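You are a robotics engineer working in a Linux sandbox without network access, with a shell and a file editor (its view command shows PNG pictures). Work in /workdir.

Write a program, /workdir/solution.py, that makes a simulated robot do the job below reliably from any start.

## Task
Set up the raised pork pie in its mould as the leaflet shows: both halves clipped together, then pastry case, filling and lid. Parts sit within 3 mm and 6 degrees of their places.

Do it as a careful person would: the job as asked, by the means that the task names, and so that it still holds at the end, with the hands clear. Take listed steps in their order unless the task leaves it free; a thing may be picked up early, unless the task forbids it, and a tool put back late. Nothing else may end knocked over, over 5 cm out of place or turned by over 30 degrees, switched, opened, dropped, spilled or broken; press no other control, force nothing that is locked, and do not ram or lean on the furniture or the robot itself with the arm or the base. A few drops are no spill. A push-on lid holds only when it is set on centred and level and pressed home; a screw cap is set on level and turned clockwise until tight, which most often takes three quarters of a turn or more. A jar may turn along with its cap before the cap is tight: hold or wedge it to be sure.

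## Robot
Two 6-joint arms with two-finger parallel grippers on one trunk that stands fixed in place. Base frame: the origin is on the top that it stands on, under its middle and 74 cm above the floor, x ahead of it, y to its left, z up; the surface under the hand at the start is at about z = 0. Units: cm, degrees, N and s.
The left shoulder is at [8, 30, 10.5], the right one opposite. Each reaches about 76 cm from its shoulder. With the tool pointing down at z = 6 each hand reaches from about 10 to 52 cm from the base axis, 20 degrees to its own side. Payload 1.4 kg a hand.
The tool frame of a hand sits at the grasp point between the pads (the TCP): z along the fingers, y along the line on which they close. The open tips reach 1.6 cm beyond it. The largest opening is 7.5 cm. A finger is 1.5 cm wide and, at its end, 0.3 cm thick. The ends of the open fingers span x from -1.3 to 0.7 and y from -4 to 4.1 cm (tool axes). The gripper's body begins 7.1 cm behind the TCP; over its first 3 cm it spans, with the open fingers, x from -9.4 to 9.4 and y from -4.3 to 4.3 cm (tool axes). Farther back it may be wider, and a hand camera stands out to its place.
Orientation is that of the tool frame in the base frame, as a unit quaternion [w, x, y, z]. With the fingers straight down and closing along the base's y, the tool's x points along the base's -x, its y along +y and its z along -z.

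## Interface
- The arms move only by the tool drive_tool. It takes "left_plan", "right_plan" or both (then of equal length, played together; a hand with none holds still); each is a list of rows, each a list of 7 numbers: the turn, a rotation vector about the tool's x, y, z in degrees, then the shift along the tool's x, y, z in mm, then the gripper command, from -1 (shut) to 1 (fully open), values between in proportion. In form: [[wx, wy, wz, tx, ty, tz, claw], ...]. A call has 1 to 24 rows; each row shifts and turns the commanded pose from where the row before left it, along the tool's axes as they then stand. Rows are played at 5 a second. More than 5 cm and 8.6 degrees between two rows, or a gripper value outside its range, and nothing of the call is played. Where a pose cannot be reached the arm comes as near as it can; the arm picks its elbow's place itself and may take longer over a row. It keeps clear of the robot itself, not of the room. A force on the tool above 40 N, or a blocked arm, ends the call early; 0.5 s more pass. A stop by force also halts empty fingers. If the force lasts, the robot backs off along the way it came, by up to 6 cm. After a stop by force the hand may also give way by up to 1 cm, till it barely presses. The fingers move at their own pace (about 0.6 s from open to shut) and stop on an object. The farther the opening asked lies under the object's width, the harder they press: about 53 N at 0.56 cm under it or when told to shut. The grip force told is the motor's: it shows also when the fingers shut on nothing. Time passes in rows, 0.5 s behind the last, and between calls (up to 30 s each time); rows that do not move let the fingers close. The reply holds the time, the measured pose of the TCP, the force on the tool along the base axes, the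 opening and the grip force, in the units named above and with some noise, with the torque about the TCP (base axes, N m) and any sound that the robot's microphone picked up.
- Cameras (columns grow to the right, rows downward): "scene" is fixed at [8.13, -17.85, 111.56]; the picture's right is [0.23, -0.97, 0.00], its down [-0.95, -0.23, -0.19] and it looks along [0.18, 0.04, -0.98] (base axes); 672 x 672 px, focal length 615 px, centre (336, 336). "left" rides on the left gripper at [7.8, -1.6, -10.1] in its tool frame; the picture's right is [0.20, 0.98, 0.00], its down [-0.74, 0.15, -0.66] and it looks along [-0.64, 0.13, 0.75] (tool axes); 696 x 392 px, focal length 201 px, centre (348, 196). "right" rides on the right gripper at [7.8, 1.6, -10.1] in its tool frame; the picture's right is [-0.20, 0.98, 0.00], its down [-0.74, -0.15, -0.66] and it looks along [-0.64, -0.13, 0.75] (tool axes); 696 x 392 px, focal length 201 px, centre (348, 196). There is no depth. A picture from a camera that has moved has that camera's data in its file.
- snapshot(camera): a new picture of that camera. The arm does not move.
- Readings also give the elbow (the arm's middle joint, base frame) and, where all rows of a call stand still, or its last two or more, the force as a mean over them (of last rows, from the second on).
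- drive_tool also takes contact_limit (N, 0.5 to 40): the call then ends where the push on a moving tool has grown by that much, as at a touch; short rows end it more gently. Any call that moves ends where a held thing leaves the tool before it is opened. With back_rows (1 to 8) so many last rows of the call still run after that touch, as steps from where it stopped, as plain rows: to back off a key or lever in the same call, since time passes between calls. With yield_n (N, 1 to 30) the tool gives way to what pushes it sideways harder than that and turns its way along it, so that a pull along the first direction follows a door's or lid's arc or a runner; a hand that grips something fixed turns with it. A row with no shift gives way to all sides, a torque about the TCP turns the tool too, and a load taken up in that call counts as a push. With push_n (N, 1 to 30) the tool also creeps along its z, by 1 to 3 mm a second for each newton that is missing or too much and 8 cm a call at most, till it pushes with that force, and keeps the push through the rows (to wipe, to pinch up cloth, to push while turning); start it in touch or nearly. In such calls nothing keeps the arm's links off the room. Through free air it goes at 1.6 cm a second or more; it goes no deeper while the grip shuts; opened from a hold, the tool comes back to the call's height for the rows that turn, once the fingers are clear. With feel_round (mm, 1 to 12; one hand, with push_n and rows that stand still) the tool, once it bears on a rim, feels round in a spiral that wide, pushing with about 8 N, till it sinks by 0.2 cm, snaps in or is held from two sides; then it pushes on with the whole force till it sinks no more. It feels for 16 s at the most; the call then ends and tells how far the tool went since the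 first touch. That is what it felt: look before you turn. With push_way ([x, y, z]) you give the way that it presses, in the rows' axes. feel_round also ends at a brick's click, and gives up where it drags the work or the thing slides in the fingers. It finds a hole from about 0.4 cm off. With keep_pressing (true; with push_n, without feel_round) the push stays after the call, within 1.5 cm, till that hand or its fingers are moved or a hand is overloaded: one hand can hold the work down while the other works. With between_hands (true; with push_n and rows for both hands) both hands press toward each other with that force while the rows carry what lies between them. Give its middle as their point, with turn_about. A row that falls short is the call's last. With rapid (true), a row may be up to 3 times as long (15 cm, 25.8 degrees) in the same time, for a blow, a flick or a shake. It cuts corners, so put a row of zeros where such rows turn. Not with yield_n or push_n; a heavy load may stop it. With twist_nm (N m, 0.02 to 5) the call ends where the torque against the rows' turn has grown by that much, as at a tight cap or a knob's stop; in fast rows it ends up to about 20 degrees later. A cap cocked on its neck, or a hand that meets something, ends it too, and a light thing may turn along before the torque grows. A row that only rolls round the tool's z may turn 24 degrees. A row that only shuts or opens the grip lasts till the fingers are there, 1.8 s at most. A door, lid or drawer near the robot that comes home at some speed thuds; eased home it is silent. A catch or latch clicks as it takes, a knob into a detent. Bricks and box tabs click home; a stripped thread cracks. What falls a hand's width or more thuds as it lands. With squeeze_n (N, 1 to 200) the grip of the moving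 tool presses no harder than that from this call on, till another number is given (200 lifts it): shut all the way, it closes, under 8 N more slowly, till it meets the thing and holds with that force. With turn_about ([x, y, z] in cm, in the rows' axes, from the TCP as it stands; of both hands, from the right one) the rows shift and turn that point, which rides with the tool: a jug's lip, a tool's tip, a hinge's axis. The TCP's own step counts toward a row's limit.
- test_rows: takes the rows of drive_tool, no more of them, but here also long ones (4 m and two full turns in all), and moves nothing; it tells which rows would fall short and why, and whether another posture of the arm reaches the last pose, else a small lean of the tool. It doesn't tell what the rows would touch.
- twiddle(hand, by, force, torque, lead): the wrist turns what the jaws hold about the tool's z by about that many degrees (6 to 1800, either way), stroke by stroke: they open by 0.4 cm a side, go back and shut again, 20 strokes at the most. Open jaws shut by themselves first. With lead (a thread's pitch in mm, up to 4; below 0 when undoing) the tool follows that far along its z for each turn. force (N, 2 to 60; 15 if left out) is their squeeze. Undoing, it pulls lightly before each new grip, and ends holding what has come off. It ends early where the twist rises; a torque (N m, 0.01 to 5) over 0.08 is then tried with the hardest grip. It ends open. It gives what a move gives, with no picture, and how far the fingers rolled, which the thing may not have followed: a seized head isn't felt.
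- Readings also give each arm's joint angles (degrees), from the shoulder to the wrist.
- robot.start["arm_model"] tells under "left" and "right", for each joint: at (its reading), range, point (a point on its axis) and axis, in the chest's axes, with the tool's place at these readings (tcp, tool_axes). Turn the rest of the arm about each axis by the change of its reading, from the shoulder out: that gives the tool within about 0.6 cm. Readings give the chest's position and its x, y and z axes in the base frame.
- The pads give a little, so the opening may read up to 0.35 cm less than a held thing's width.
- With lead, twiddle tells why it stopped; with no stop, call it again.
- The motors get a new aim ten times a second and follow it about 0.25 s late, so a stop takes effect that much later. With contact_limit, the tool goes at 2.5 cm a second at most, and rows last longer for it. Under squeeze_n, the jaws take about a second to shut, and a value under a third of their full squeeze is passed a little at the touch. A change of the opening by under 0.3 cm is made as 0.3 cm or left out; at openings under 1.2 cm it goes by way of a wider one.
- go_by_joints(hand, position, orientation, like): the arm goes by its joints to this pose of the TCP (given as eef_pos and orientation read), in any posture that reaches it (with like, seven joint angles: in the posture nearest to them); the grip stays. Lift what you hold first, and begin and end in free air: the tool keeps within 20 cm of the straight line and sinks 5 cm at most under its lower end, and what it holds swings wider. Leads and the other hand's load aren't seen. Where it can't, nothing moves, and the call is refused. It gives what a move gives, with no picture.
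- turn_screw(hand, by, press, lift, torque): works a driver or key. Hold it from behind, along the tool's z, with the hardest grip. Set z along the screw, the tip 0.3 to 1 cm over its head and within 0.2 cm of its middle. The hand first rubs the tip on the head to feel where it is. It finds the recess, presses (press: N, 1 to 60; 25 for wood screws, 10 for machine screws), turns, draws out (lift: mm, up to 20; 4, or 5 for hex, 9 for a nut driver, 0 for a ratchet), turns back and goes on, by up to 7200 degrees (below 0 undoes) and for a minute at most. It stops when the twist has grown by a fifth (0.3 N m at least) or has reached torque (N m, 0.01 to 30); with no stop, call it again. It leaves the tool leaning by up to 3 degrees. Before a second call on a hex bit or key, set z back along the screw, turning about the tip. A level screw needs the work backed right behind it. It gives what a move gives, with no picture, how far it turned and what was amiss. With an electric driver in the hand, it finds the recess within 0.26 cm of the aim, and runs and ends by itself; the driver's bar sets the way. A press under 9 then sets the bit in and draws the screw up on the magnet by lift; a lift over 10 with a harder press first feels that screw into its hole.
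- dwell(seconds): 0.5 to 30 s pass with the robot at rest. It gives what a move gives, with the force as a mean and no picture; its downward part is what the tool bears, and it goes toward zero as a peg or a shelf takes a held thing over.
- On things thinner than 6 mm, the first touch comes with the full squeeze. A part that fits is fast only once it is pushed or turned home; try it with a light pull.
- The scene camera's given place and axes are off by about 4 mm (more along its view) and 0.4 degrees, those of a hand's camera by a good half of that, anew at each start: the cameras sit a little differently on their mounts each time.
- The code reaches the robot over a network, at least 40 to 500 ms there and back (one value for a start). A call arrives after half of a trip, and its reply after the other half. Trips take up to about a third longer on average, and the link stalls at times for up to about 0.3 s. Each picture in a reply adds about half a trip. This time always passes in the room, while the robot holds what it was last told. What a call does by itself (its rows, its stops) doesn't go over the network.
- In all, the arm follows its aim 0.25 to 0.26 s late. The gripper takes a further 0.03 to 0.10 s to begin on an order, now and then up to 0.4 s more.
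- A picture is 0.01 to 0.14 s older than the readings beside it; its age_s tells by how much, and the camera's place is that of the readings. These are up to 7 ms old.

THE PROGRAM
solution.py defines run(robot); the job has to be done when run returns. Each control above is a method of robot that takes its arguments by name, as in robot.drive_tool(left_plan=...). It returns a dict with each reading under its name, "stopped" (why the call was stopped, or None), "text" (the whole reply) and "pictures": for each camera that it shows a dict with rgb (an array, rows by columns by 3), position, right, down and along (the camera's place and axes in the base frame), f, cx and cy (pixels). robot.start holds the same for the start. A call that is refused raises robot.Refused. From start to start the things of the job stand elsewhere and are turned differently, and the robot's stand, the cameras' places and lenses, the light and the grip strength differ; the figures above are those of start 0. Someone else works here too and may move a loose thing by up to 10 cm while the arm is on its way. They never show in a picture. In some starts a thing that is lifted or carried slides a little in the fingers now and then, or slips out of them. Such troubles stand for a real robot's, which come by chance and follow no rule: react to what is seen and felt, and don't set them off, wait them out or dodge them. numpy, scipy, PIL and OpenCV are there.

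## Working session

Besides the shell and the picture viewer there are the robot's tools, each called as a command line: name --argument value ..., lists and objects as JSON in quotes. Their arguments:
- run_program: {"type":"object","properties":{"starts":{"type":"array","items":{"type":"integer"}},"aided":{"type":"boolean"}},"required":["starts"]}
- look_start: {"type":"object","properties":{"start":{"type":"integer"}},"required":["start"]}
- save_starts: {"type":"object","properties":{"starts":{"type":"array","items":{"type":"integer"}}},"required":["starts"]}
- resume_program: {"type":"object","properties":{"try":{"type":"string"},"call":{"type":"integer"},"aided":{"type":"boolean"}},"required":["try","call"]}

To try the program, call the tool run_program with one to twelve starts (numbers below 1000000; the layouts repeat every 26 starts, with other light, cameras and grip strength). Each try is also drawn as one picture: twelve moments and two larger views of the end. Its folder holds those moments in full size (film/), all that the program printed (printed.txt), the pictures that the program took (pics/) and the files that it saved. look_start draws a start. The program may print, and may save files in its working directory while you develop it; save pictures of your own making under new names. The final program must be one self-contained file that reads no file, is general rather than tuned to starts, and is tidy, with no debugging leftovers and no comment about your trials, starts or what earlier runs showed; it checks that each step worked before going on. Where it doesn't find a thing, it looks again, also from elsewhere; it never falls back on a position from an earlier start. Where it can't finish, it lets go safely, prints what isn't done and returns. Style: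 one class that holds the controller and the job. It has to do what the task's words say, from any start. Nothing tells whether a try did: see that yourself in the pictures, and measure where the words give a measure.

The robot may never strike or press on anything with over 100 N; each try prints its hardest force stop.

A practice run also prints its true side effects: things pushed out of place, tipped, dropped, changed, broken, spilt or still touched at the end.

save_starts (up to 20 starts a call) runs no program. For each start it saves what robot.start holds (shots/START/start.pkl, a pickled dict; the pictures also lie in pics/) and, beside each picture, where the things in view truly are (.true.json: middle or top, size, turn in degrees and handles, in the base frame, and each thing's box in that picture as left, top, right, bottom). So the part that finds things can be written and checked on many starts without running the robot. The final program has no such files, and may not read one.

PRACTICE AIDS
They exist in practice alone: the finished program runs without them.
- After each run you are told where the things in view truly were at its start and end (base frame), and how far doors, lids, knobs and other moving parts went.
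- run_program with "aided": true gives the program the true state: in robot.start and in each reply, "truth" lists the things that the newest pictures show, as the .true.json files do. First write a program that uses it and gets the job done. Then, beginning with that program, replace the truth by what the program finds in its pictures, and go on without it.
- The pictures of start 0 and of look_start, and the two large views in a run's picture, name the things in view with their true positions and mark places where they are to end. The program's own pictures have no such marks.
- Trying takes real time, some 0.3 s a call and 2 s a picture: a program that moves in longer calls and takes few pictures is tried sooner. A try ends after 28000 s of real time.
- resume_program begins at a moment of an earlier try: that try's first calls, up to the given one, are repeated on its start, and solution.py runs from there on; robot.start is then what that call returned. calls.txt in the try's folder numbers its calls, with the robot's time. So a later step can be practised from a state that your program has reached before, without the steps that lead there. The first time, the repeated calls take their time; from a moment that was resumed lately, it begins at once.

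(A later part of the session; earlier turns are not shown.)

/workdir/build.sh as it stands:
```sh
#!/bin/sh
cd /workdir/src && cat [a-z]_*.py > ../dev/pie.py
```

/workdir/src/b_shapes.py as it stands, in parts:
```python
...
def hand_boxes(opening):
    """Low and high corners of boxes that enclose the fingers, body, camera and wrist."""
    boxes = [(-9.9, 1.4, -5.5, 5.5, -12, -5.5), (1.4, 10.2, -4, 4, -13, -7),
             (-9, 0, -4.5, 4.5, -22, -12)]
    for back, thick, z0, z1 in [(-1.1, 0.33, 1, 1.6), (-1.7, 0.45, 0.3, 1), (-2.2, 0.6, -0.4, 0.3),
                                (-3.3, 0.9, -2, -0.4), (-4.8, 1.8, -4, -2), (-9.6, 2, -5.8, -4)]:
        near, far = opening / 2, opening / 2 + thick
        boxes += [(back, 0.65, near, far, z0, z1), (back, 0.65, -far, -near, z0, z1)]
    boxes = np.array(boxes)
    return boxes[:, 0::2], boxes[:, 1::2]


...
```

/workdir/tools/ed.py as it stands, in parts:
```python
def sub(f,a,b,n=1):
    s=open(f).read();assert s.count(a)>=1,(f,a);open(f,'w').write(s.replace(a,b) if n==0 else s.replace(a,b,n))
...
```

```bash
cd /workdir; cat src/e_move.py src/f_plan.py
```

```text
    # ------------------------------------------------------------ moving

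    def play(self, hand, aims, **options):
        """Drives a hand through joint aims, a row for each."""
        claw = hand.opening / 3.75 - 1
        poses = [tool_at(hand.arm, aim) for aim in [hand.aim, *aims]]
        steps = [inv(before) @ after for before, after in zip(poses, poses[1:])]
        rows = [[*rotvec(step).tolist(), *(10 * step[:3, 3]).tolist(), claw] for step in steps]
        for first in range(0, len(rows), 24):
            try:
                reply = self.robot.drive_tool(**{hand.side + '_plan': rows[first:first + 24]},
                                              **options)
            except self.robot.Refused as refusal:
                raise Setback(f'a move was refused: {refusal}') from None
            hand.aim = aims[min(first + 24, len(aims)) - 1]
            for each in self.hands:
                self.take_readings(each, reply)
            if reply['stopped']:
                hand.aim = hand.read - hand.sag
                raise Setback(f'a move was stopped: {reply["stopped"]}')

    def arrive(self, hand, aims, target, way, free):
        """Plays aims that bring joints to a target; in free air, notes how far off they stop."""
        steps, last = [], hand.aim
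        for aim in aims + [aims[-1], aims[-1], aims[-1] - 0.5 * way * FRICTION]:
            distance, angle = apart(tool_at(hand.arm, last), tool_at(hand.arm, aim))
            steps += list(np.linspace(last, aim, 2 + int(max(distance / 4.4, angle / 7.6)))[1:])
            last = aim
        self.play(hand, steps)
        if free:
            sag = hand.sag + 0.7 * (np.abs(way) > 0.95) * (hand.read - target)
            hand.sag = np.clip(sag, hand.usual_sag - 0.7, hand.usual_sag + 0.7)

    def glide(self, hand, *goals, pace=2.5, free=True):
        """Moves the tool through poses at about `pace` cm a row, leading each joint's friction."""
        aims, start = [], hand.pose
        for goal in goals:
            turn = joints_for(hand.arm, goal) - joints_for(hand.arm, start)
            distance, angle = apart(start, goal)
            shares = eased(max(distance, max(angle, *np.abs(turn)) / 1.9), pace,
                           1.15 if pace < 1.5 else 1.6)
            way = np.tanh(turn / 0.4)
            for pose in poses_between(hand.arm, start, goal, shares):
                target = joints_for(hand.arm, pose) - hand.offset
                aims.append(target - hand.sag + way * FRICTION)
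            start = goal
        self.arrive(hand, aims, target, way, free)

    @staticmethod
    def key_points(hand, pose):
        """Where it matters with the tool at this pose: the held part's foot, or the fingertips."""
        if not hand.part:
            return apply(pose, [(1.5, 0, 1), (-2.5, 0, 1), (0, 2, 1), (0, -2, 1), (0, 0, -5)])
        long, wide, _ = hand.part.kind.mesh.size / 2
        points = [(long, 0, 0), (-long, 0, 0), (0, wide, 0), (0, -wide, 0), (0, 0, 6)]
        return apply(pose @ hand.hold, hand.part.kind.mesh.middle * (1, 1, 0) + points)

    def misses(self, hand, pose, goal, tolerance):
        """Errors of the key points, in tolerances; these are given as (level, height)."""
        errors = self.key_points(hand, goal) - self.key_points(hand, pose)
        return errors * np.outer((1, 1, 1, 1, 0.3), 1 / np.array(tolerance)[[0, 0, 1]])

    def joint_effects(self, hand, pose, tolerance=(1, 1)):
        """What a degree of each joint does to the key points, in tolerances."""
        joints = joints_for(hand.arm, pose)
        return 10 * np.stack([self.misses(hand, pose, tool_at(hand.arm, joints + 0.1 * one), tolerance)
                              for one in np.eye(6)], axis=-1)

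    def best_turn(self, hand, goal, tolerance, choices):
        """The turn of the first choice of joints that comes close to the goal, else of the last."""
        misses = self.misses(hand, hand.pose, goal, tolerance).ravel()
        effects = self.joint_effects(hand, hand.pose, tolerance).reshape(-1, 6)
        for joints in map(list, choices):
            turn = np.zeros(6)
            turn[joints] = np.linalg.lstsq(effects[:, joints], misses, rcond=None)[0]
            if norm((misses - effects @ turn).reshape(-1, 3)).max() < 0.6:
                break
        return turn

    def nudge(self, hand, turn, away=UP, free=True):
        """Turns some joints a little. Each comes in from the side that lies `away` from harm."""
        clearing = away @ self.joint_effects(hand, hand.pose)[:4].mean(0)
        way = np.where(clearing > 0.03, -1, 1) * (np.abs(turn) > 0.08)
        back = np.minimum(turn * way, 0) - RUN_UP - FRICTION
        start = np.where((way != 0) & (turn * way < RUN_UP), hand.read + way * back - hand.sag, hand.aim)
        end = np.where(way != 0, hand.read + turn + way * FRICTION - hand.sag, hand.aim)
        aims = [*np.linspace(hand.aim, start, 3)[1:],
                *np.linspace(start, end, 3 + int(np.abs(end - start).max() / 0.6))]
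        self.arrive(hand, aims, hand.read + turn, way, free)

    def settle(self, hand, goal, tolerance, away=UP):
        """Brings the tool to a near pose by the readings, with as few joints as will do."""
        choices = sorted((joints for size in range(1, 7)
                          for joints in itertools.combinations(range(6), size)),
                         key=lambda joints: sum((3, 2, 2.5, 1, 1, 0.5)[i] for i in joints))
        for _ in range(3):
            if norm(self.misses(hand, hand.pose, goal, tolerance)).max() < 1:
                return
            self.nudge(hand, self.best_turn(hand, goal, tolerance, choices), away)

    def short_of(self, hand, goal, step, joints):
        """The pose from which these joints alone shift the key points by `step` to the goal."""
        turn = np.zeros(6)
        effects = self.joint_effects(hand, goal)[:4].mean(0)
        turn[joints] = np.linalg.lstsq(effects[:, joints], step, rcond=0.1)[0]
        return tool_at(hand.arm, joints_for(hand.arm, goal) - turn)

    def dip(self, hand, depth):
        """Lowers the tool by the shoulder alone, which keeps it from straying sideways."""
        turn = self.best_turn(hand, shift(z=-depth) @ hand.pose, (1, 0.02), [SHOULDER])
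        self.nudge(hand, turn, free=False)

    def set_fingers(self, hand, opening, rows=2, **options):
        hand.opening = min(opening, 7.5)
        self.play(hand, [hand.aim] * rows, **options)

    # ------------------------------------------------------------ keeping clear

    def obstacles(self, hand, leave_out=()):
        """Points on everything that this hand has to keep clear of."""
        clouds = [apply(part.pose, part.kind.points) for part in self.standing(leave_out)]
        clouds += [apply(self.board, BOARD_POINTS), POLE_POINTS]
        for each in self.hands:
            if each is not hand:
                clouds.append(each.arm.foot + FOOT_POINTS)
                *links, tool = links_at(each.arm, each.read + each.offset)
                clouds += [apply(link, LINK_POINTS) for link in links[:2]]
                clouds.append(apply(tool @ shift(x=-1, z=-26), LINK_POINTS * (1.8, 1, 1)))
        return np.vstack(clouds)

    def clearance(self, hand, tool, opening, obstacles):
        """The least gap between the hand and the obstacles, the top and the leaflet behind."""
        low, high = hand_boxes(opening)
        corners = apply(tool, np.vstack([np.where(pick, low, high)
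                                         for pick in itertools.product((0, 1), repeat=3)]))
        along, behind, height = apply(inv(self.board), corners).T
        to_leaflet = (17.2 + 0.36 * height - behind)[np.abs(along) < 28].min(initial=3)
        elbow = links_at(hand.arm, joints_for(hand.arm, tool))[1][:3, 3]
        return min(box_gap(low, high, apply(inv(tool), obstacles)), to_leaflet,
                   (height - self.ground(corners)).min(), norm(elbow[:2]) - 9,
                   -1 if meets_itself(hand.arm, tool) else 3)

    def load_clearance(self, mesh, pose, obstacles):
        """The least gap between a carried part and the obstacles or the top."""
        corners = apply(pose, mesh.corners)
        low, high = mesh.corners.min(0, keepdims=True), mesh.corners.max(0, keepdims=True)
        return min(box_gap(low, high, apply(inv(pose), obstacles)),
                   (corners[:, 2] - self.ground(corners)).min())

    def travel(self, hand, goal):
        """Goes to a pose over the lowest way that is clear."""
        obstacles, arm = self.obstacles(hand), hand.arm

        def raised(pose, height, radius=None):
            pose = shift(z=max(0, height - pose[2, 3])) @ pose
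            away = unit((pose[:3, 3] - arm.foot)[:2])
            if radius:
                pose[:2, 3] = arm.foot[:2] + radius * away
            for _ in range(8):
                if meets_itself(arm, pose):
                    pose[:2, 3] += away
            return within_reach(arm, pose)

        def is_clear(pose):
            return (slack(arm, pose) >= 0
                    and self.clearance(hand, pose, max(hand.width, hand.opening), obstacles) > 1.2
                    and (not hand.part or self.load_clearance(
                        hand.part.kind.mesh, pose @ hand.hold, obstacles) > 1.2))

        lowest = min(hand.pose[2, 3], goal[2, 3]) if hand.part else 12.5
        for height, radius in itertools.product(np.arange(lowest, 26, 1.5), (None, 27)):
            way = [raised(hand.pose, height), raised(goal, height)]
            if radius:
                way[1:1] = raised(hand.pose, height, radius), raised(goal, height, radius)
            if all(is_clear(pose) for start, end in zip(way, way[1:]) for pose in poses_between(
                    arm, start, end, np.linspace(0, 1, 3 + int(np.dot(apart(start, end), (0.5, 0.12)))))):
                way = [hand.pose, *way, goal]
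                stops = [end for start, end in zip(way, way[1:]) if sum(apart(start, end)) > 0.1]
                if stops:
                    self.glide(hand, *stops, pace=2 if hand.part else 3.5)
                    hand.usual_sag = hand.sag
                return
        raise Setback('there is no clear way')

    def park(self, hand):
        """Swings an arm aside, out of the scene camera's view of the board."""
        bearing = math.copysign(100, hand.arm.foot[1])
        goal = frame(hand.arm.foot, (0, 0, bearing)) @ shift(x=27, z=6) @ POINTING_DOWN
        if apart(hand.pose, goal)[0] > 5:
            self.travel(hand, goal)

    # ------------------------------------------------------------ planning

    def placed(self, sort):
        return [part for part in self.parts if part.kind is sort and part.placed]

    def middle_of(self, poses):
        """The mean place and heading of things that lie in line with the base, at its foot."""
        poses = [inv(self.base.pose) @ pose for pose in poses]
        turn = np.mean([(heading(pose) + 90) % 180 - 90 for pose in poses])
        return self.base.pose @ frame(np.mean(poses, axis=0)[:3, 3] * (1, 1, 0), (0, 0, turn))

    def seats(self, part):
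        """The poses at which a part goes in, given how the parts before it stand."""
        sort = part.kind
        guides = self.placed(HALF) if sort in (CLIP, CASE) else [self.base] + (
            self.placed(HALF) * 2 if sort is HALF else self.placed(CASE))
        middle = self.middle_of([guide.pose for guide in guides])
        seats = [middle @ spin(z=turn) @ PLACES[sort.name] for turn in (0, 180)]
        return [seat for seat in seats
                if all(apart(seat, other.pose)[1] > 90 for other in self.placed(sort))]

    def place_near(self, sort, pose):
        """The leaflet's place for a thing that is near it."""
        return min((self.base.pose @ spin(z=turn) @ PLACES[sort.name] for turn in (0, 180)),
                   key=lambda place: apart(place, pose)[1])

    def misfit(self, part):
        """How far a part's middle is from its place, and how far it is turned."""
        middle = frame(part.kind.mesh.middle)
        return apart(self.place_near(part.kind, part.pose) @ middle, part.pose @ middle)

    @staticmethod
    def strain(hand, poses, margin):
        """A cost for working near the joints' limits; infinite within the margin of one."""
        least = math.inf
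        for pose in poses:
            least = min(least, slack(hand.arm, pose))
            if least < margin:
                return math.inf
        return 25 / (least + 1)

    def seat_strain(self, hand, sort, hold, seat, margin=5):
        heights = (sort.mouth + 0.8, sort.drop)
        return self.strain(hand, (shift(z=up) @ seat @ inv(hold) for up in heights), margin)

    @staticmethod
    def backed_off(tool, distance):
        """The tool lifted along the faces of its fingers."""
        way = unit(np.array([0, 0, 1]) - tool[2, 1] * tool[:3, 1])
        return frame(distance * way) @ tool

    def takes(self, pose, grips, margin=5, rolls=(0, -7, 7, -14, 14)):
        """The reachable ways to take hold of a part at this pose, the best first."""
        takes = []
        for hand, grip in itertools.product(self.hands, grips):
            for roll in rolls:
                on_part = grip.pose @ frame((0, 0, 1), (roll, 0, 0)) @ shift(z=-1)
                tool = pose @ on_part
                cost = self.strain(hand, (tool, self.backed_off(tool, 2.5)), margin)
                if cost < math.inf:
                    cost += grip.cost + (roll / 3) ** 2 + sum(grip is one for one in self.tried_grips)
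                    takes.append(Record(hand=hand, grip=grip, on_part=on_part, cost=cost))
                    break
        return sorted(takes, key=lambda take: take.cost)

    def has_room(self, hand, tool, opening, obstacles, gap=0.3):
        return all(self.clearance(hand, self.backed_off(tool, up), opening, obstacles) > gap
                   for up in (0, 2.5))

    def ways_to_seat(self, part, pose, margin=5, **choice):
        """The takes from which the part can go straight to a seat, the best first."""
        sort, seats, ways = part.kind, self.seats(part), []
        for take in self.takes(pose, sort.grips, margin, **choice):
            for seat in seats:
                hold = inv(take.grip.pose)
                cost = take.cost + self.seat_strain(take.hand, sort, hold, seat, margin)
                if cost < math.inf:
                    ways.append(Record(**{**vars(take), 'cost': cost, 'seat': seat}))
        return sorted(ways, key=lambda way: way.cost)

    def free_spots(self, part, obstacles):
        """Places on the board where the part can stand for a while, the roomiest first."""
        spots = apply(self.board, [(x, y, BOARD_TOP) for x in range(-24, 25, 3)
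                                   for y in range(-12, 13, 3)])
        upright = obstacles[(obstacles[:, 2] > BOARD_TOP + 0.2) & (obstacles[:, 2] < 12), :2]
        room = np.array([norm(upright - spot[:2]).min() for spot in spots])
        return [spots[i] for i in np.argsort(-room) if room[i] > part.kind.mesh.size[1] / 2 + 1.5]

    def stopovers(self, part, hand, hold, opening):
        """Poses to put a held part down at so that it can then be taken to its seat."""
        sort, obstacles = part.kind, self.obstacles(hand, [part])
        upright = obstacles[obstacles[:, 2] > BOARD_TOP + 0.2]
        low, high = sort.mesh.corners.min(0, keepdims=True), sort.mesh.corners.max(0, keepdims=True)
        foot = sort.mesh.middle * (1, 1, 0)
        on_its_side = abs(hold[1, 2]) > 0.8
        for spot, yaw in itertools.product(self.free_spots(part, obstacles), range(0, 360, 20)):
            rest = frame(spot, (0, 0, yaw)) @ frame(-foot)
            release = rest
            if on_its_side:
                release = rest @ spin(x=sort.topple)
                release[2, 3] += BOARD_TOP - apply(release, sort.mesh.corners)[:, 2].min()
            tool = release @ inv(hold)
            if (self.strain(hand, (tool, shift(z=2) @ tool), 7) < math.inf
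                    and self.ground(apply(rest, sort.mesh.corners * (1.15, 1.3, 1))).all()
                    and box_gap(low, high, apply(inv(rest), upright)) > 1.5
                    and self.has_room(hand, tool, opening, obstacles, 0.5)):
                yield rest, release

    def is_roomy(self, take, pose, obstacles):
        return self.has_room(take.hand, pose @ take.on_part, take.grip.opening,
                             obstacles[take.hand.side])

    def straight_way(self, part, pose, obstacles, **choice):
        """The best take from which a part at this pose can go straight to a seat, or None."""
        sort = part.kind
        for way in self.ways_to_seat(part, pose, **choice):
            tool = shift(z=sort.drop) @ way.seat @ way.grip.pose
            if self.is_roomy(way, pose, obstacles) and self.clearance(
                    way.hand, tool, sort.width + 0.8, obstacles[way.hand.side]) > 0.05:
                return way
        return None

    def good_stopover(self, part, hand, hold, opening):
        """A pose to let the held part go at, from which it can be taken to its seat; or None."""
        obstacles = {each.side: self.obstacles(each, [part]) for each in self.hands}
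        for rest, release in self.stopovers(part, hand, hold, opening):
            if self.straight_way(part, rest, obstacles, margin=8, rolls=(0,)):
                return release
        return None

    def choose_take(self, part):
        """How to take a part: for its seat if that can be, else for a stopover."""
        sort = part.kind
        obstacles = {hand.side: self.obstacles(hand, [part]) for hand in self.hands}
        lying = tilt(part.pose) > 55 and sort.lying_grips
        way = None if lying else self.straight_way(part, part.pose, obstacles)
        if way:
            return way
        for take in self.takes(part.pose, sort.lying_grips if lying else sort.grips):
            if self.is_roomy(take, part.pose, obstacles) and self.good_stopover(
                    part, take.hand, inv(take.grip.pose), take.grip.opening) is not None:
                take.seat = None
                return take
        raise Setback(f'the {sort.name} cannot be reached')
```

```bash
cd /workdir; cat src/g_job.py; cat dev/harness.py; cat dev/t_plan.py
```

```text
    # ------------------------------------------------------------ handling

    def pick(self, part):
        """Takes a part and lifts it; gives the take that was used."""
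        take = self.choose_take(part)
        for _ in range(4):
            hand = take.hand
            for other in self.hands:
                if other is not hand:
                    self.park(other)
            hand.opening = 7.5
            hover = within_reach(hand.arm, self.backed_off(part.pose @ take.on_part, 6))
            self.travel(hand, hover)
            self.inspect(hand, part)
            take = self.choose_take(part)
            gap, angle = apart(hover, self.backed_off(part.pose @ take.on_part, 6))
            if take.hand is hand and gap < 3.5 and angle < 35:
                break
        else:
            raise Setback(f'the {part.kind.name} keeps moving')
        hand.opening = take.grip.opening
        self.tried_grips.append(take.grip)
        for height in (3, 0):
            goal = within_reach(hand.arm, self.backed_off(part.pose @ take.on_part, height), 0)
            self.glide(hand, goal, pace=1.2)
            before = part.pose
            self.look(hand, ([part], FLAT if is_flat(part.pose) else CLOSE))
            if part.support < SURE or apart(before, part.pose)[0] > 1:
                raise Setback(f'the {part.kind.name} is not where it was')
        self.settle(hand, part.pose @ take.on_part, (0.2, 0.2))
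        self.look(hand, ([part], FLAT if is_flat(part.pose) else CLOSE))
        self.close_on(hand, part, take.grip)
        self.glide(hand, within_reach(hand.arm, self.backed_off(hand.pose, 3), 0), pace=0.8)
        self.look(hand)
        return take

    def close_on(self, hand, part, grip):
        """Shuts the fingers, which centre the part between them, and checks their width."""
        sort = part.kind
        off = inv(hand.pose) @ part.pose @ grip.pose
        self.set_fingers(hand, 0, rows=8, squeeze_n=sort.squeeze)
        width = sort.width if any(grip is one for one in sort.grips) else sort.mesh.size[2]
        if not -0.2 * width - 0.15 < hand.width - width < 0.45:
            raise Setback(f'the fingers missed the {sort.name}')
        hand.part, hand.support, hand.held_width = part, 0, hand.width
        hand.mesh = squashed(sort.mesh, grip.pose[:3, 1], (hand.width + 0.08) / width if sort.squeeze < 10 else 1)
        hand.sunk = hand.bumped = False
        hand.hold = hand.grasp = (frame(off[:3, 3] * (1, 0, 1), rotvec(off) * (0, 1, 0))
                                  @ inv(grip.pose))

    def let_go(self, hand, extra=1.2):
        """Opens the fingers a little round the part."""
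        hand.part.pose = hand.pose @ hand.hold
        self.set_fingers(hand, max(hand.width, hand.part.kind.width) + extra, rows=3)
        hand.part = None

    def line_up(self, hand, goal, tolerance, away=UP, moves=6):
        """Steers the tool to the pose that `goal` gives, looking after each move."""
        for _ in range(moves):
            if norm(self.misses(hand, hand.pose, goal(), tolerance)).max() < 1:
                return
            if norm(self.misses(hand, hand.pose, goal(), (0.5, 0.5))).max() > 1:
                self.glide(hand, goal(), pace=0.8)
            else:
                self.settle(hand, goal(), tolerance, away)
            self.watch_mould(hand)
        if norm(self.misses(hand, hand.pose, goal(), tolerance)).max() > 4:
            raise Setback(f'the {hand.part.kind.name} cannot be lined up')

    def height_over(self, hand, goal):
        """How far the held part's foot is above where it would be with the tool at the goal."""
        return (self.key_points(hand, hand.pose) - self.key_points(hand, goal))[:4, 2].mean()

    def put_aside(self, hand):
        """Puts the held part down on the board, to be taken in another way."""
        part = hand.part
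        release = self.good_stopover(part, hand, hand.hold, hand.width + 1.2)
        if release is None:
            raise Setback(f'there is no room for the {part.kind.name}')
        self.travel(hand, within_reach(hand.arm, shift(z=2) @ release @ inv(hand.hold)))
        self.look(hand)
        self.line_up(hand, lambda: shift(z=0.5) @ release @ inv(hand.hold), (0.4, 0.15))
        self.dip(hand, self.height_over(hand, release @ inv(hand.hold)) + 0.05)
        self.let_go(hand)
        if tilt(release) > 5:
            self.glide(hand, hand.pose @ shift(z=-3.5), pace=0.5)
            part.pose = levelled(release, BOARD_TOP)
        self.glide(hand, within_reach(hand.arm, shift(z=3.5) @ hand.pose), pace=1)

    def slide_in(self, hand, tool):
        """Feels for the plate beside a half's place, then swings the half in by the wrist."""
        outward = (tool() @ hand.hold)[:3, 1]
        self.line_up(hand, lambda: self.short_of(hand, tool(z=0.6), -0.7 * outward, WRIST),
                     (0.25, 0.15), outward + UP)
        self.dip(hand, self.height_over(hand, tool()) + 0.25)
        floor = self.height_over(hand, tool())
        self.dip(hand, -0.2)
        for press in (0.05, 0.15, 0.25):
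            goal = tool(y=-press - 0.1 * len(self.placed(HALF)), z=floor + 0.2)
            self.nudge(hand, self.best_turn(hand, goal, (0.1, 0.5), [WRIST]), outward, free=False)
            self.watch_mould(hand)
            flanges = apply(inv(tool() @ hand.hold) @ hand.pose @ hand.hold, [(6, 0, 0), (-6, 0, 0)])
            if flanges[:, 1].max() < 0.13 and abs(flanges[:, 0].mean()) < 0.2:
                break
        self.dip(hand, max(0.1, self.height_over(hand, tool(z=floor)) + 0.05))

    def lower_in(self, hand, tool):
        """Finds the mouth of the held part's place with a short dip, then takes it down."""
        sort = hand.part.kind
        out, probe = 0.2 * (sort is CLIP), sort.mouth - 0.6
        for x, y in ((0, 0), (0, 0), (0.12, 0), (-0.12, 0), (0, 0.1), (0, -0.1)):
            self.line_up(hand, lambda: self.short_of(hand, tool(out + x, y, sort.mouth), -0.45 * UP,
                                                     SHOULDER), (sort.leeway, 0.2))
            self.dip(hand, self.height_over(hand, tool(z=probe)))
            hand.bumped = True
            self.watch_mould(hand)
            if self.height_over(hand, tool(z=probe)) < 0.3:
                break
            self.dip(hand, -0.7)
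            self.watch_mould(hand)
        else:
            raise Setback(f'the {sort.name} does not go in')
        hand.sunk = True
        for height in np.linspace(probe, sort.drop, 1 + round((probe - sort.drop) / 1.8))[1:]:
            self.glide(hand, tool(z=height), pace=0.4, free=False)
            self.watch_mould(hand)
            if self.height_over(hand, tool(z=height)) > 0.5:
                raise Setback(f'the {sort.name} sticks on its way down')

    def push_home(self, hand):
        """Brings a clip that is on its flanges to its place, and the flanges with it."""
        def goal(z):
            return self.place_near(CLIP, hand.pose @ hand.hold) @ shift(-0.08, 0, z) @ inv(hand.hold)

        self.line_up(hand, lambda: goal(0.2), (0.12, 0.2), moves=3)
        self.dip(hand, self.height_over(hand, goal(-0.05)))

    def seat(self, hand, planned):
        """Puts the held part in its place."""
        part, sort = hand.part, hand.part.kind

        def seat():
            return min(self.seats(part), key=lambda seat: apart(seat, planned)[1])

        def tool(x=0.0, y=0.0, z=0.0):
            return seat() @ shift(x, y, z) @ inv(hand.hold)

        above = tool(y=0.7, z=6.4) if sort is HALF else tool(z=sort.mouth + 1.5)
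        self.travel(hand, within_reach(hand.arm, above))
        self.watch_mould(hand, WIDE)
        if sort is HALF:
            self.slide_in(hand, tool)
        else:
            self.lower_in(hand, tool)
        if sort is CLIP:
            self.push_home(hand)
        elif sort is FILLING:
            self.line_up(hand, lambda: tool(z=sort.drop), (0.12, 0.2), moves=3)
        self.let_go(hand)
        part.pose = levelled(part.pose, seat()[2, 3])
        self.glide(hand, within_reach(hand.arm, self.backed_off(hand.pose, 4), 0), pace=1)
        self.check_seat(hand, part)

    def check_seat(self, hand, part):
        """Counts a part that has been let go as placed if it is seen to be in its place."""
        sort = part.kind
        view = self.look(hand, ([self.base], FLAT), ([part], FLAT))
        perched = max((rated_fit(view, sort, shift(z=up) @ part.pose, LOOSE, 0.4)
                       for up in (0.7, 1.5, 2.5)), key=lambda found: found.support)
        if perched.support > max(1.3 * part.support, SURE):
            part.pose = perched.pose
        elif part.support < 0.2:
            raise Setback(f'the {sort.name} has not stayed in its place')
        gap, angle = self.misfit(part)
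        can_be_bettered = sort in (HALF, CLIP, LID) and part.tries < 5
        if gap > (0.25 if can_be_bettered else 0.5) or angle > (4.5 if can_be_bettered else 14):
            raise Setback(f'the {sort.name} is {gap:.1f} cm and {angle:.0f} degrees off its place')
        part.placed, self.tried_grips = True, []

    # ------------------------------------------------------------ the steps

    def survey(self):
        for hand in self.hands:
            self.park(hand)
        self.take_stock(self.scene_view())

    def hunt(self, part):
        """Looks for a missing part from the hands, all over the top."""
        for hand, bearing in itertools.product(self.hands, (-50, 0, 50)):
            self.park(next(other for other in self.hands if other is not hand))
            goal = frame(hand.arm.foot, (0, 0, bearing)) @ shift(x=24, z=10) @ POINTING_DOWN
            self.travel(hand, within_reach(hand.arm, goal))
            found = self.search(self.look(hand), part, goal[:3, 3], 25)
            if found and found.rating >= 0.4:
                part.pose = found.pose
                return
        self.mirages.clear()
        raise Setback(f'the {part.kind.name} is not in sight')

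    def to_do(self):
        return [part for part in self.parts if not part.placed]

    def step(self):
        """Takes the next part to its place, or to where it can be taken there from."""
        for hand in self.hands:
            if hand.part:
                self.put_aside(hand)
        self.survey()
        if not self.to_do():
            return
        part = self.to_do()[0]
        for each in (self.base, part):
            if each.pose is None:
                self.hunt(each)
        take = self.pick(part)
        if take.seat is not None:
            self.seat(take.hand, take.seat)

    def back_off(self):
        """Lifts the hands clear after a setback."""
        for hand in self.hands:
            if hand.part and hand.width < hand.held_width - 0.15:
                hand.part.pose, hand.part = None, None
            if not hand.part and hand.opening == 0:
                self.set_fingers(hand, hand.width + 1.2)
            if hand.pose[2, 3] < 14:
                lifted = self.backed_off(hand.pose, 6 if hand.part else 4)
                self.glide(hand, within_reach(hand.arm, lifted, 0), pace=0.8)
            hand.sunk = False

    def clear_away(self):
        """Leaves the hands empty and out of the way."""
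        for hand in self.hands:
            if hand.part:
                self.put_aside(hand)
        self.survey()

    def attempt(self, action):
        """Does something; after a setback, backs off and gives False."""
        try:
            action()
            return True
        except Setback as setback:
            print(f'Setback: {setback}.')
            if action != self.back_off:
                self.attempt(self.back_off)
            return False

    def run(self):
        any(self.attempt(self.scene_view) for _ in range(3))
        while self.board is not None and self.to_do() and self.to_do()[0].tries < 10:
            self.to_do()[0].tries += 1
            self.attempt(self.step)
        if self.board is not None:
            any(self.attempt(self.clear_away) for _ in range(3))
        left = ', '.join(part.kind.name for part in self.to_do())
        print(f'Not in place: {left}.' if left else 'The pie is set up.')


def run(robot):
    PieMaker(robot).run()
"""dev only: records replies, logs what the controller does, saves overlays."""
import pickle,traceback,time,os,zlib
from dbg import *
import pie
class Rec:
    def __init__(s,robot):s.r=robot;s.start=robot.start;s.Refused=robot.Refused;s.calls=[];s.truth=robot.start.get('truth');s.last=robot.start
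    def __getattr__(s,n):
        def f(**k):
            r=getattr(s.r,n)(**k);s.calls.append((n,k,r));s.truth=r.get('truth') or s.truth
            if 'clock' in r:s.last=r
            return r
        return f
class Replay:
    class Refused(Exception):pass
    def __init__(s,path):s.start,s.log=pickle.load(open(path,'rb'));s.i=0
    def __getattr__(s,n):
        def f(**k):
            if s.i>=len(s.log):raise SystemExit('end of log')
            m,k0,r=s.log[s.i];s.i+=1
            if m!=n or k.get('camera')!=k0.get('camera'):raise SystemExit(f'diverged at {s.i}')
            return r
        return f
def f6(T):return '[%.2f %.2f %.2f|%.1f %.1f %.1f]'%(*T[:3,3],*rotvec(T))
def nm(p):return p.kind.name.split()[1]
class Dev(pie.PieMaker):
    def __init__(s,robot,out='.'):
        s.out=out;s.f=open(out+'/dev.log','w');s.depth=0;s.n=0;s.states=[];os.makedirs(out+'/ov',exist_ok=True);super().__init__(robot)
    def say(s,*a):print('%3d'%len(s.robot.calls),' '*s.depth,*a,file=s.f,flush=True)
    def save(s,v,items,text):
        k=len(s.robot.calls);cv2.imwrite(f'{s.out}/ov/{k:03d}.jpg',draw(v,items,2,None,f'{k} {text}')[...,::-1],[1,92])
    def look(s,hand,*stages):
        before=hand.pose;s.view=None;watched=[p for ps,_ in stages for p in ps];g=hand.part and hand.grasp
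        try:return super().look(hand,*stages)
        finally:
            v=s.view;t=f'look {hand.side[0]} fix {norm(hand.pose[:3,3]-before[:3,3]):.2f} brd {s.bs:.2f}';T=s.robot.truth
            def err(kind,pose):
                e=T and vs_truth(s,pie.Record(kind=kind,pose=pose),T)
                return ' e(%.1f %.1f %.1f %.0f %d/%d)'%(*e[0],e[1],*e[2]) if e else ''
            items=[(BOARD,s.board,(0,255,255))]+[(p.kind.mesh,p.pose) for p in watched if p.pose is not None]
            if hand.part:
                t+=f' held {hand.support:.2f} at {f6(inv(s.base.pose)@hand.pose@hand.hold)}{err(hand.part.kind,hand.pose@hand.hold)} Fz{hand.force[2]}';items.append((hand.mesh,hand.pose@hand.hold,(0,0,255)))
                if hand.grasp is not g:t+=' SLID'+f6(hand.grasp@inv(g))
            for p in watched:
                if p.pose is None:continue
                q=inv(s.base.pose if p.placed else s.board)@p.pose
                t+=f' {nm(p)} {getattr(p,"support",0):.2f}/{getattr(p,"shown",0):.1f}[%.2f %.2f %.1f]'%(*q[:2,3],heading(q))+(err(p.kind,p.pose) if not hand.part and p is watched[-1] else '')
            s.say(t)
            if v is not None:s.save(v,items,'')
            s.states.append(dict(call=len(s.robot.calls),side=hand.side,cam=hand.pose@hand.mount,tool=hand.pose,width=hand.width,board=s.board,held=hand.part and (nm(hand.part),hand.pose@hand.hold),grasp=g,parts=[(nm(p),p.pose,p.placed) for p in s.standing()]))
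    def snapshot(s,c):s.view=super().snapshot(c);return s.view
    bs=0
    def register(s,*a,**k):r=super().register(*a,**k);s.bs=r.support;return r
    def inspect(s,hand,part):
        r=super().inspect(hand,part);e=s.robot.truth and vs_truth(s,part,s.robot.truth)
        s.say('inspect',nm(part),'%.2f'%r.rating,f6(inv(s.board)@part.pose),'e(%.1f %.1f %.1f %.0f %d/%d)'%(*e[0],e[1],*e[2]) if e else '');s.save(s.view,[(BOARD,s.board,(0,255,255)),(part.kind.mesh,part.pose)],'inspect');return r
    def take_stock(s,v):
        super().take_stock(v);t=[]
        for p in [s.base]+s.parts:
            if p.placed:continue
            e=p.pose is not None and s.robot.truth and vs_truth(s,p,s.robot.truth)
            if p.pose is None:t.append(nm(p)+' MISSING')
            elif e and (norm(e[0])>.8 or abs(e[1])>8 or abs(e[2][0]-e[2][1])>9):t.append(f'{nm(p)} off {e}')
        s.say('stock',*t);s.save(v,[(BOARD,s.board,(0,255,255))]+[(p.kind.mesh,p.pose) for p in s.standing()],'stock')
    def choose_take(s,part):
        t=super().choose_take(part);s.say('take',nm(part),t.hand.side,'%.1f'%t.cost,f6(t.on_part@POINTING_DOWN),'aside' if t.seat is None else '',joints_for(t.hand.arm,part.pose@t.on_part).round());return t
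    def nudge(s,hand,turn,*a,**k):
        r=hand.read;super().nudge(hand,turn,*a,**k);s.say(' nudge',' '.join('J%d %.2f(%+.2f)'%(i+1,turn[i],hand.read[i]-r[i]-turn[i]) for i in range(6) if turn[i] or abs(hand.read[i]-r[i])>.15))
    def glide(s,hand,*goals,**k):
        super().glide(hand,*goals,**k);s.say(' glide',hand.side[0],len(goals),goals[-1][:3,3].round(),'miss',hand.pose[:3,3]-goals[-1][:3,3])
    def set_fingers(s,hand,o,*a,**k):
        super().set_fingers(hand,o,*a,**k);s.say('fingers',round(o,2),'->',hand.width,s.robot.last[hand.side+'_grasp_force'],'N')
    def back_off(s):
        import sys;s.say('SETBACK',sys.exc_info()[1]);super().back_off()
    def check_seat(s,hand,part):
        try:super().check_seat(hand,part)
        finally:s.say('SEATED',nm(part),part.placed,'%.2f %.1f'%s.misfit(part),f6(inv(s.base.pose)@part.pose),'TRUE',true_on_base(s.robot.truth))
    def play(s,hand,aims,**k):
        super().play(hand,aims,**k)
        for line in s.robot.last['text'].split('\n'):
            if any(w in line.lower() for w in('sound','heard','microphone','short','click','thud')):s.say('!!',line[:200])
def go(robot,out='.',main=None):
    r=Rec(robot);m=Dev(r,out)
    try:main(m) if main else m.run()
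    except Exception as e:
        m.say(traceback.format_exc());print('FAILED',repr(e)[:300])
    finally:
        if not isinstance(robot,Replay):pickle.dump((r.start,r.calls),open(out+'/calls.pkl','wb'))
        pickle.dump(m.states,open(out+'/states.pkl','wb'))
import sys,pickle,json,time,glob
from dbg import *
class Fake:
    def __init__(s,st):s.start=st
def truth_pose(kind,t,board):
    R=spin(z=t['yaw']);c=np.array(t['centre']);mid=kind.mesh.middle.copy()
    if kind is LID:mid[2]=1.4
    if t['tilt']>55: R=R@spin(x=90)
    elif t['tilt']>3:
        l=apply(inv(board),c);d=np.array([np.sign(l[0]),0,0]) if abs(l[0])-28>abs(l[1])-14 else np.array([0,np.sign(l[1]),0]);d=board[:3,:3]@d
        R=frame(turn=np.cross([0,0,1],d)*t['tilt'])@R
    return frame(c)@R@frame(-mid)
def world(s):
    st=pickle.load(open(f'../shots/{s}/start.pkl','rb'));th=json.load(open(f'../shots/{s}/pics/000_scene.true.json'))['things']
    m=PieMaker(Fake(st));lid=[t for t in th if 'lid' in t['name']][0]['centre'];m.board=frame((lid[0]+.5,lid[1]+20,0),(0,0,-90));m.base.pose=m.board@shift(z=1.5)
    for p in m.parts:
        t=[t for t in th if t['name']==p.kind.name][0];th.remove(t);p.pose=truth_pose(p.kind,t,m.board)
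        if 3<t['tilt']<55:
            c=[m.at_rest(p.kind,frame((dx,dy,0))@p.pose) for dx in(-.3,0,.3) for dy in(-.3,0,.3)];p.pose=min(c,key=lambda q:abs(tilt(q)-t['tilt']))
    for h in m.hands:
        b=math.copysign(100,h.arm.foot[1]);h.pose=frame(h.arm.foot,(0,0,b))@shift(x=27,z=6)@POINTING_DOWN;h.read=joints_for(h.arm,h.pose)
    return m
if __name__=='__main__':
  for s in map(int,sys.argv[1:]):
    m=world(s);out=[];t=time.time()
    for p in m.parts:
        for k in range(3):
            try:w=m.choose_take(p)
            except Setback as e:out.append(p.kind.name.split()[1]+' FAIL');p.pose=m.seats(p)[0];break
            out.append(f"{p.kind.name.split()[1]}:{w.hand.side[0]}{w.cost:.0f}"+('*' if w.seat is None else ''))
            if w.seat is not None:p.pose=w.seat;break
            p.pose=levelled(m.good_stopover(p,w.hand,inv(w.grip.pose),w.grip.opening),1.5)
        p.placed=True
    print(s,'%.0fs'%(time.time()-t),*out,flush=True)
```

```bash
cd /workdir; export PYTHONPATH=tools; python3 - <<'E'
from ed import *
sub(B,"""    boxes = [(-9.9, 1.4, -5.5, 5.5, -12, -5.5), (1.4, 10.2, -4, 4, -13, -7),""","""    boxes = [(-9.9, 1.4, -4.4, 4.4, -12, -6.5), (1.4, 10.2, -4, 4, -13, -7),""")
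sub(B,"(-9.6, 2, -5.8, -4)]:","(-7, 2, -5.5, -4),\n                                (-9.6, 2, -8, -5.5)]:")
E
cat tools/ed.py; cat dev/dbg.py; python3 - <<'E'
import cv2,numpy as np
ims=[cv2.imread(f'/workdir/shots/{s}/pics/000_scene.png')[130:560,120:672] for s in (2,8,16,21)]
cv2.imwrite('/tmp/m.png',np.vstack([np.hstack(ims[:2]),np.hstack(ims[2:])]))
E
```

```text
def sub(f,a,b,n=1):
    s=open(f).read();assert s.count(a)>=1,(f,a);open(f,'w').write(s.replace(a,b) if n==0 else s.replace(a,b,n))
def between(f,a,b,new):
    s=open(f).read();i=s.index(a);j=s.index(b,i) if b else len(s);open(f,'w').write(s[:i]+new+s[j:])
A,B,C,D,E,F,G=['/workdir/src/'+n+'.py' for n in 'a_geometry b_shapes c_vision d_see e_move f_plan g_job'.split()];H='/workdir/dev/harness.py'
from pie import *
from PIL import Image
np.set_printoptions(precision=2,suppress=True,linewidth=200)
def draw(v,items,sc=2,box=None,text=''):
    im=cv2.resize(np.clip(v.image,0,255).astype(np.uint8),None,fx=sc,fy=sc,interpolation=cv2.INTER_CUBIC)
    for m,T,*col in items:
        P,D=outline(v,m,T,2.5);P=apply(T,P);P=P[in_sight(v,P,[(a,b) for a,b,*_ in items if b is not T])]
        for q in (pixels_of(v,apply(inv(v.pose),P))+.5)*sc-.5:
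            cv2.circle(im,(int(round(q[0]*16)),int(round(q[1]*16))),10 if sc<4 else 18,col[0] if col else (0,255,0),-1,cv2.LINE_AA,4)
    if box is not None: im=np.ascontiguousarray(im[int(box[1]*sc):int(box[3]*sc),int(box[0]*sc):int(box[2]*sc)])
    if text:cv2.putText(im,text,(4,18),0,.6,(0,0,0),4);cv2.putText(im,text,(4,18),0,.6,(255,255,0),1)
    return im
def sheet(ims,cols,out):
    H=max(i.shape[0] for i in ims);W=max(i.shape[1] for i in ims)
    S=np.zeros((H*((len(ims)+cols-1)//cols),W*cols,3),np.uint8)
    for k,i in enumerate(ims):S[k//cols*H:k//cols*H+i.shape[0],k%cols*W:k%cols*W+i.shape[1]]=i
    Image.fromarray(S).save(out)
def vs_truth(m,part,things):
    """position error (cm, board-relative), yaw error, (tilt, true tilt)"""
    b=[t for t in things if 'board' in t['name']]
    A=frame((*b[0]['centre'][:2],0),(0,0,b[0]['yaw']))@inv(m.board) if b else np.eye(4)
    P=A@part.pose;mid=part.kind.mesh.middle.copy()
    if part.kind is LID:mid[2]=1.4
    c=apply(P,mid);ts=[t for t in things if t['name']==part.kind.name]
    if not ts:return None
    t=min(ts,key=lambda t:norm(c-t['centre']));per=360 if part.kind in(HALF,CLIP) and t['tilt']<60 else 180
    return c-t['centre'],(heading(P)-t['yaw']+per/2)%per-per/2,(round(tilt(P)),t['tilt'])
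def true_on_base(T):
    b=[t for t in T or [] if t['name']=='mould base']
    if not b:return ''
    B=inv(frame((*b[0]['centre'][:2],1.5),(0,0,b[0]['yaw'])));out=[]
    for t in T:
        n=t['name'].split()[1];c=apply(B,t['centre'])
        if n in('base','prep') or abs(c[0])>8 or abs(c[1])>4.5:continue
        want={'half':(0,1.65,2.9),'clip':(6.15,0,3.1),'case':(0,0,3.5),'filling':(0,0,3.25),'lid':(0,0,7.0)}[n]
        d=c-np.array(want)*(np.sign(c[0]) or 1,np.sign(c[1]) or 1,1)
        out.append('%s(%.1f %.1f %.1f %d/%d)'%(n[:3],*d,(t['yaw']-b[0]['yaw']+90)%180-90,t['tilt']))
    return ' '.join(out)Traceback (most recent call last):
  File "<stdin>", line 1, in <module>
ModuleNotFoundError: No module named 'cv2'
```

View /tmp/m.png

```text
The path /tmp/m.png does not exist. Please provide a valid path.
```

```bash
cd /workdir; echo $PYTHONPATH; python3 - <<'E'
import cv2,numpy as np
ims=[cv2.imread(f'/workdir/shots/{s}/pics/000_scene.png')[130:560,120:672] for s in (2,8,16,21)]
cv2.imwrite('/tmp/m.png',np.vstack([np.hstack(ims[:2]),np.hstack(ims[2:])]))
E
./build.sh; cd dev; export OMP_NUM_THREADS=1; timeout 500 python3 t_plan.py 0 20 22 23 25 21 24 2
```

```text
0 2s half:r2 half:r2 clip:r3 clip:r3 case:r4 filling FAIL lid:r2
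20 2s half:r4 half:r2 clip:r4 clip:r3 case:r4 filling FAIL lid:r2
22 3s half:r2 half:r2 clip:r3 clip:r3 case:r4 filling FAIL lid:r2
23 1s half:l3 half:l4 clip:r3 clip:r1* clip:r4 case:r3 filling FAIL lid:r2
25 1s half:r2 half:r2 clip:r4 clip:r3 case:r5 filling FAIL lid:r2
21 1s half FAIL half:l2 clip:r3 clip:r1* clip:r4 case:r4 filling:r2 lid:r2
24 2s half FAIL half:r2 clip:r4 clip:r3 case:r4 filling:r3 lid:r2
2 0s half:r2 half:r2 clip:r4 clip:r3 case:r3 filling FAIL lid:r2
```

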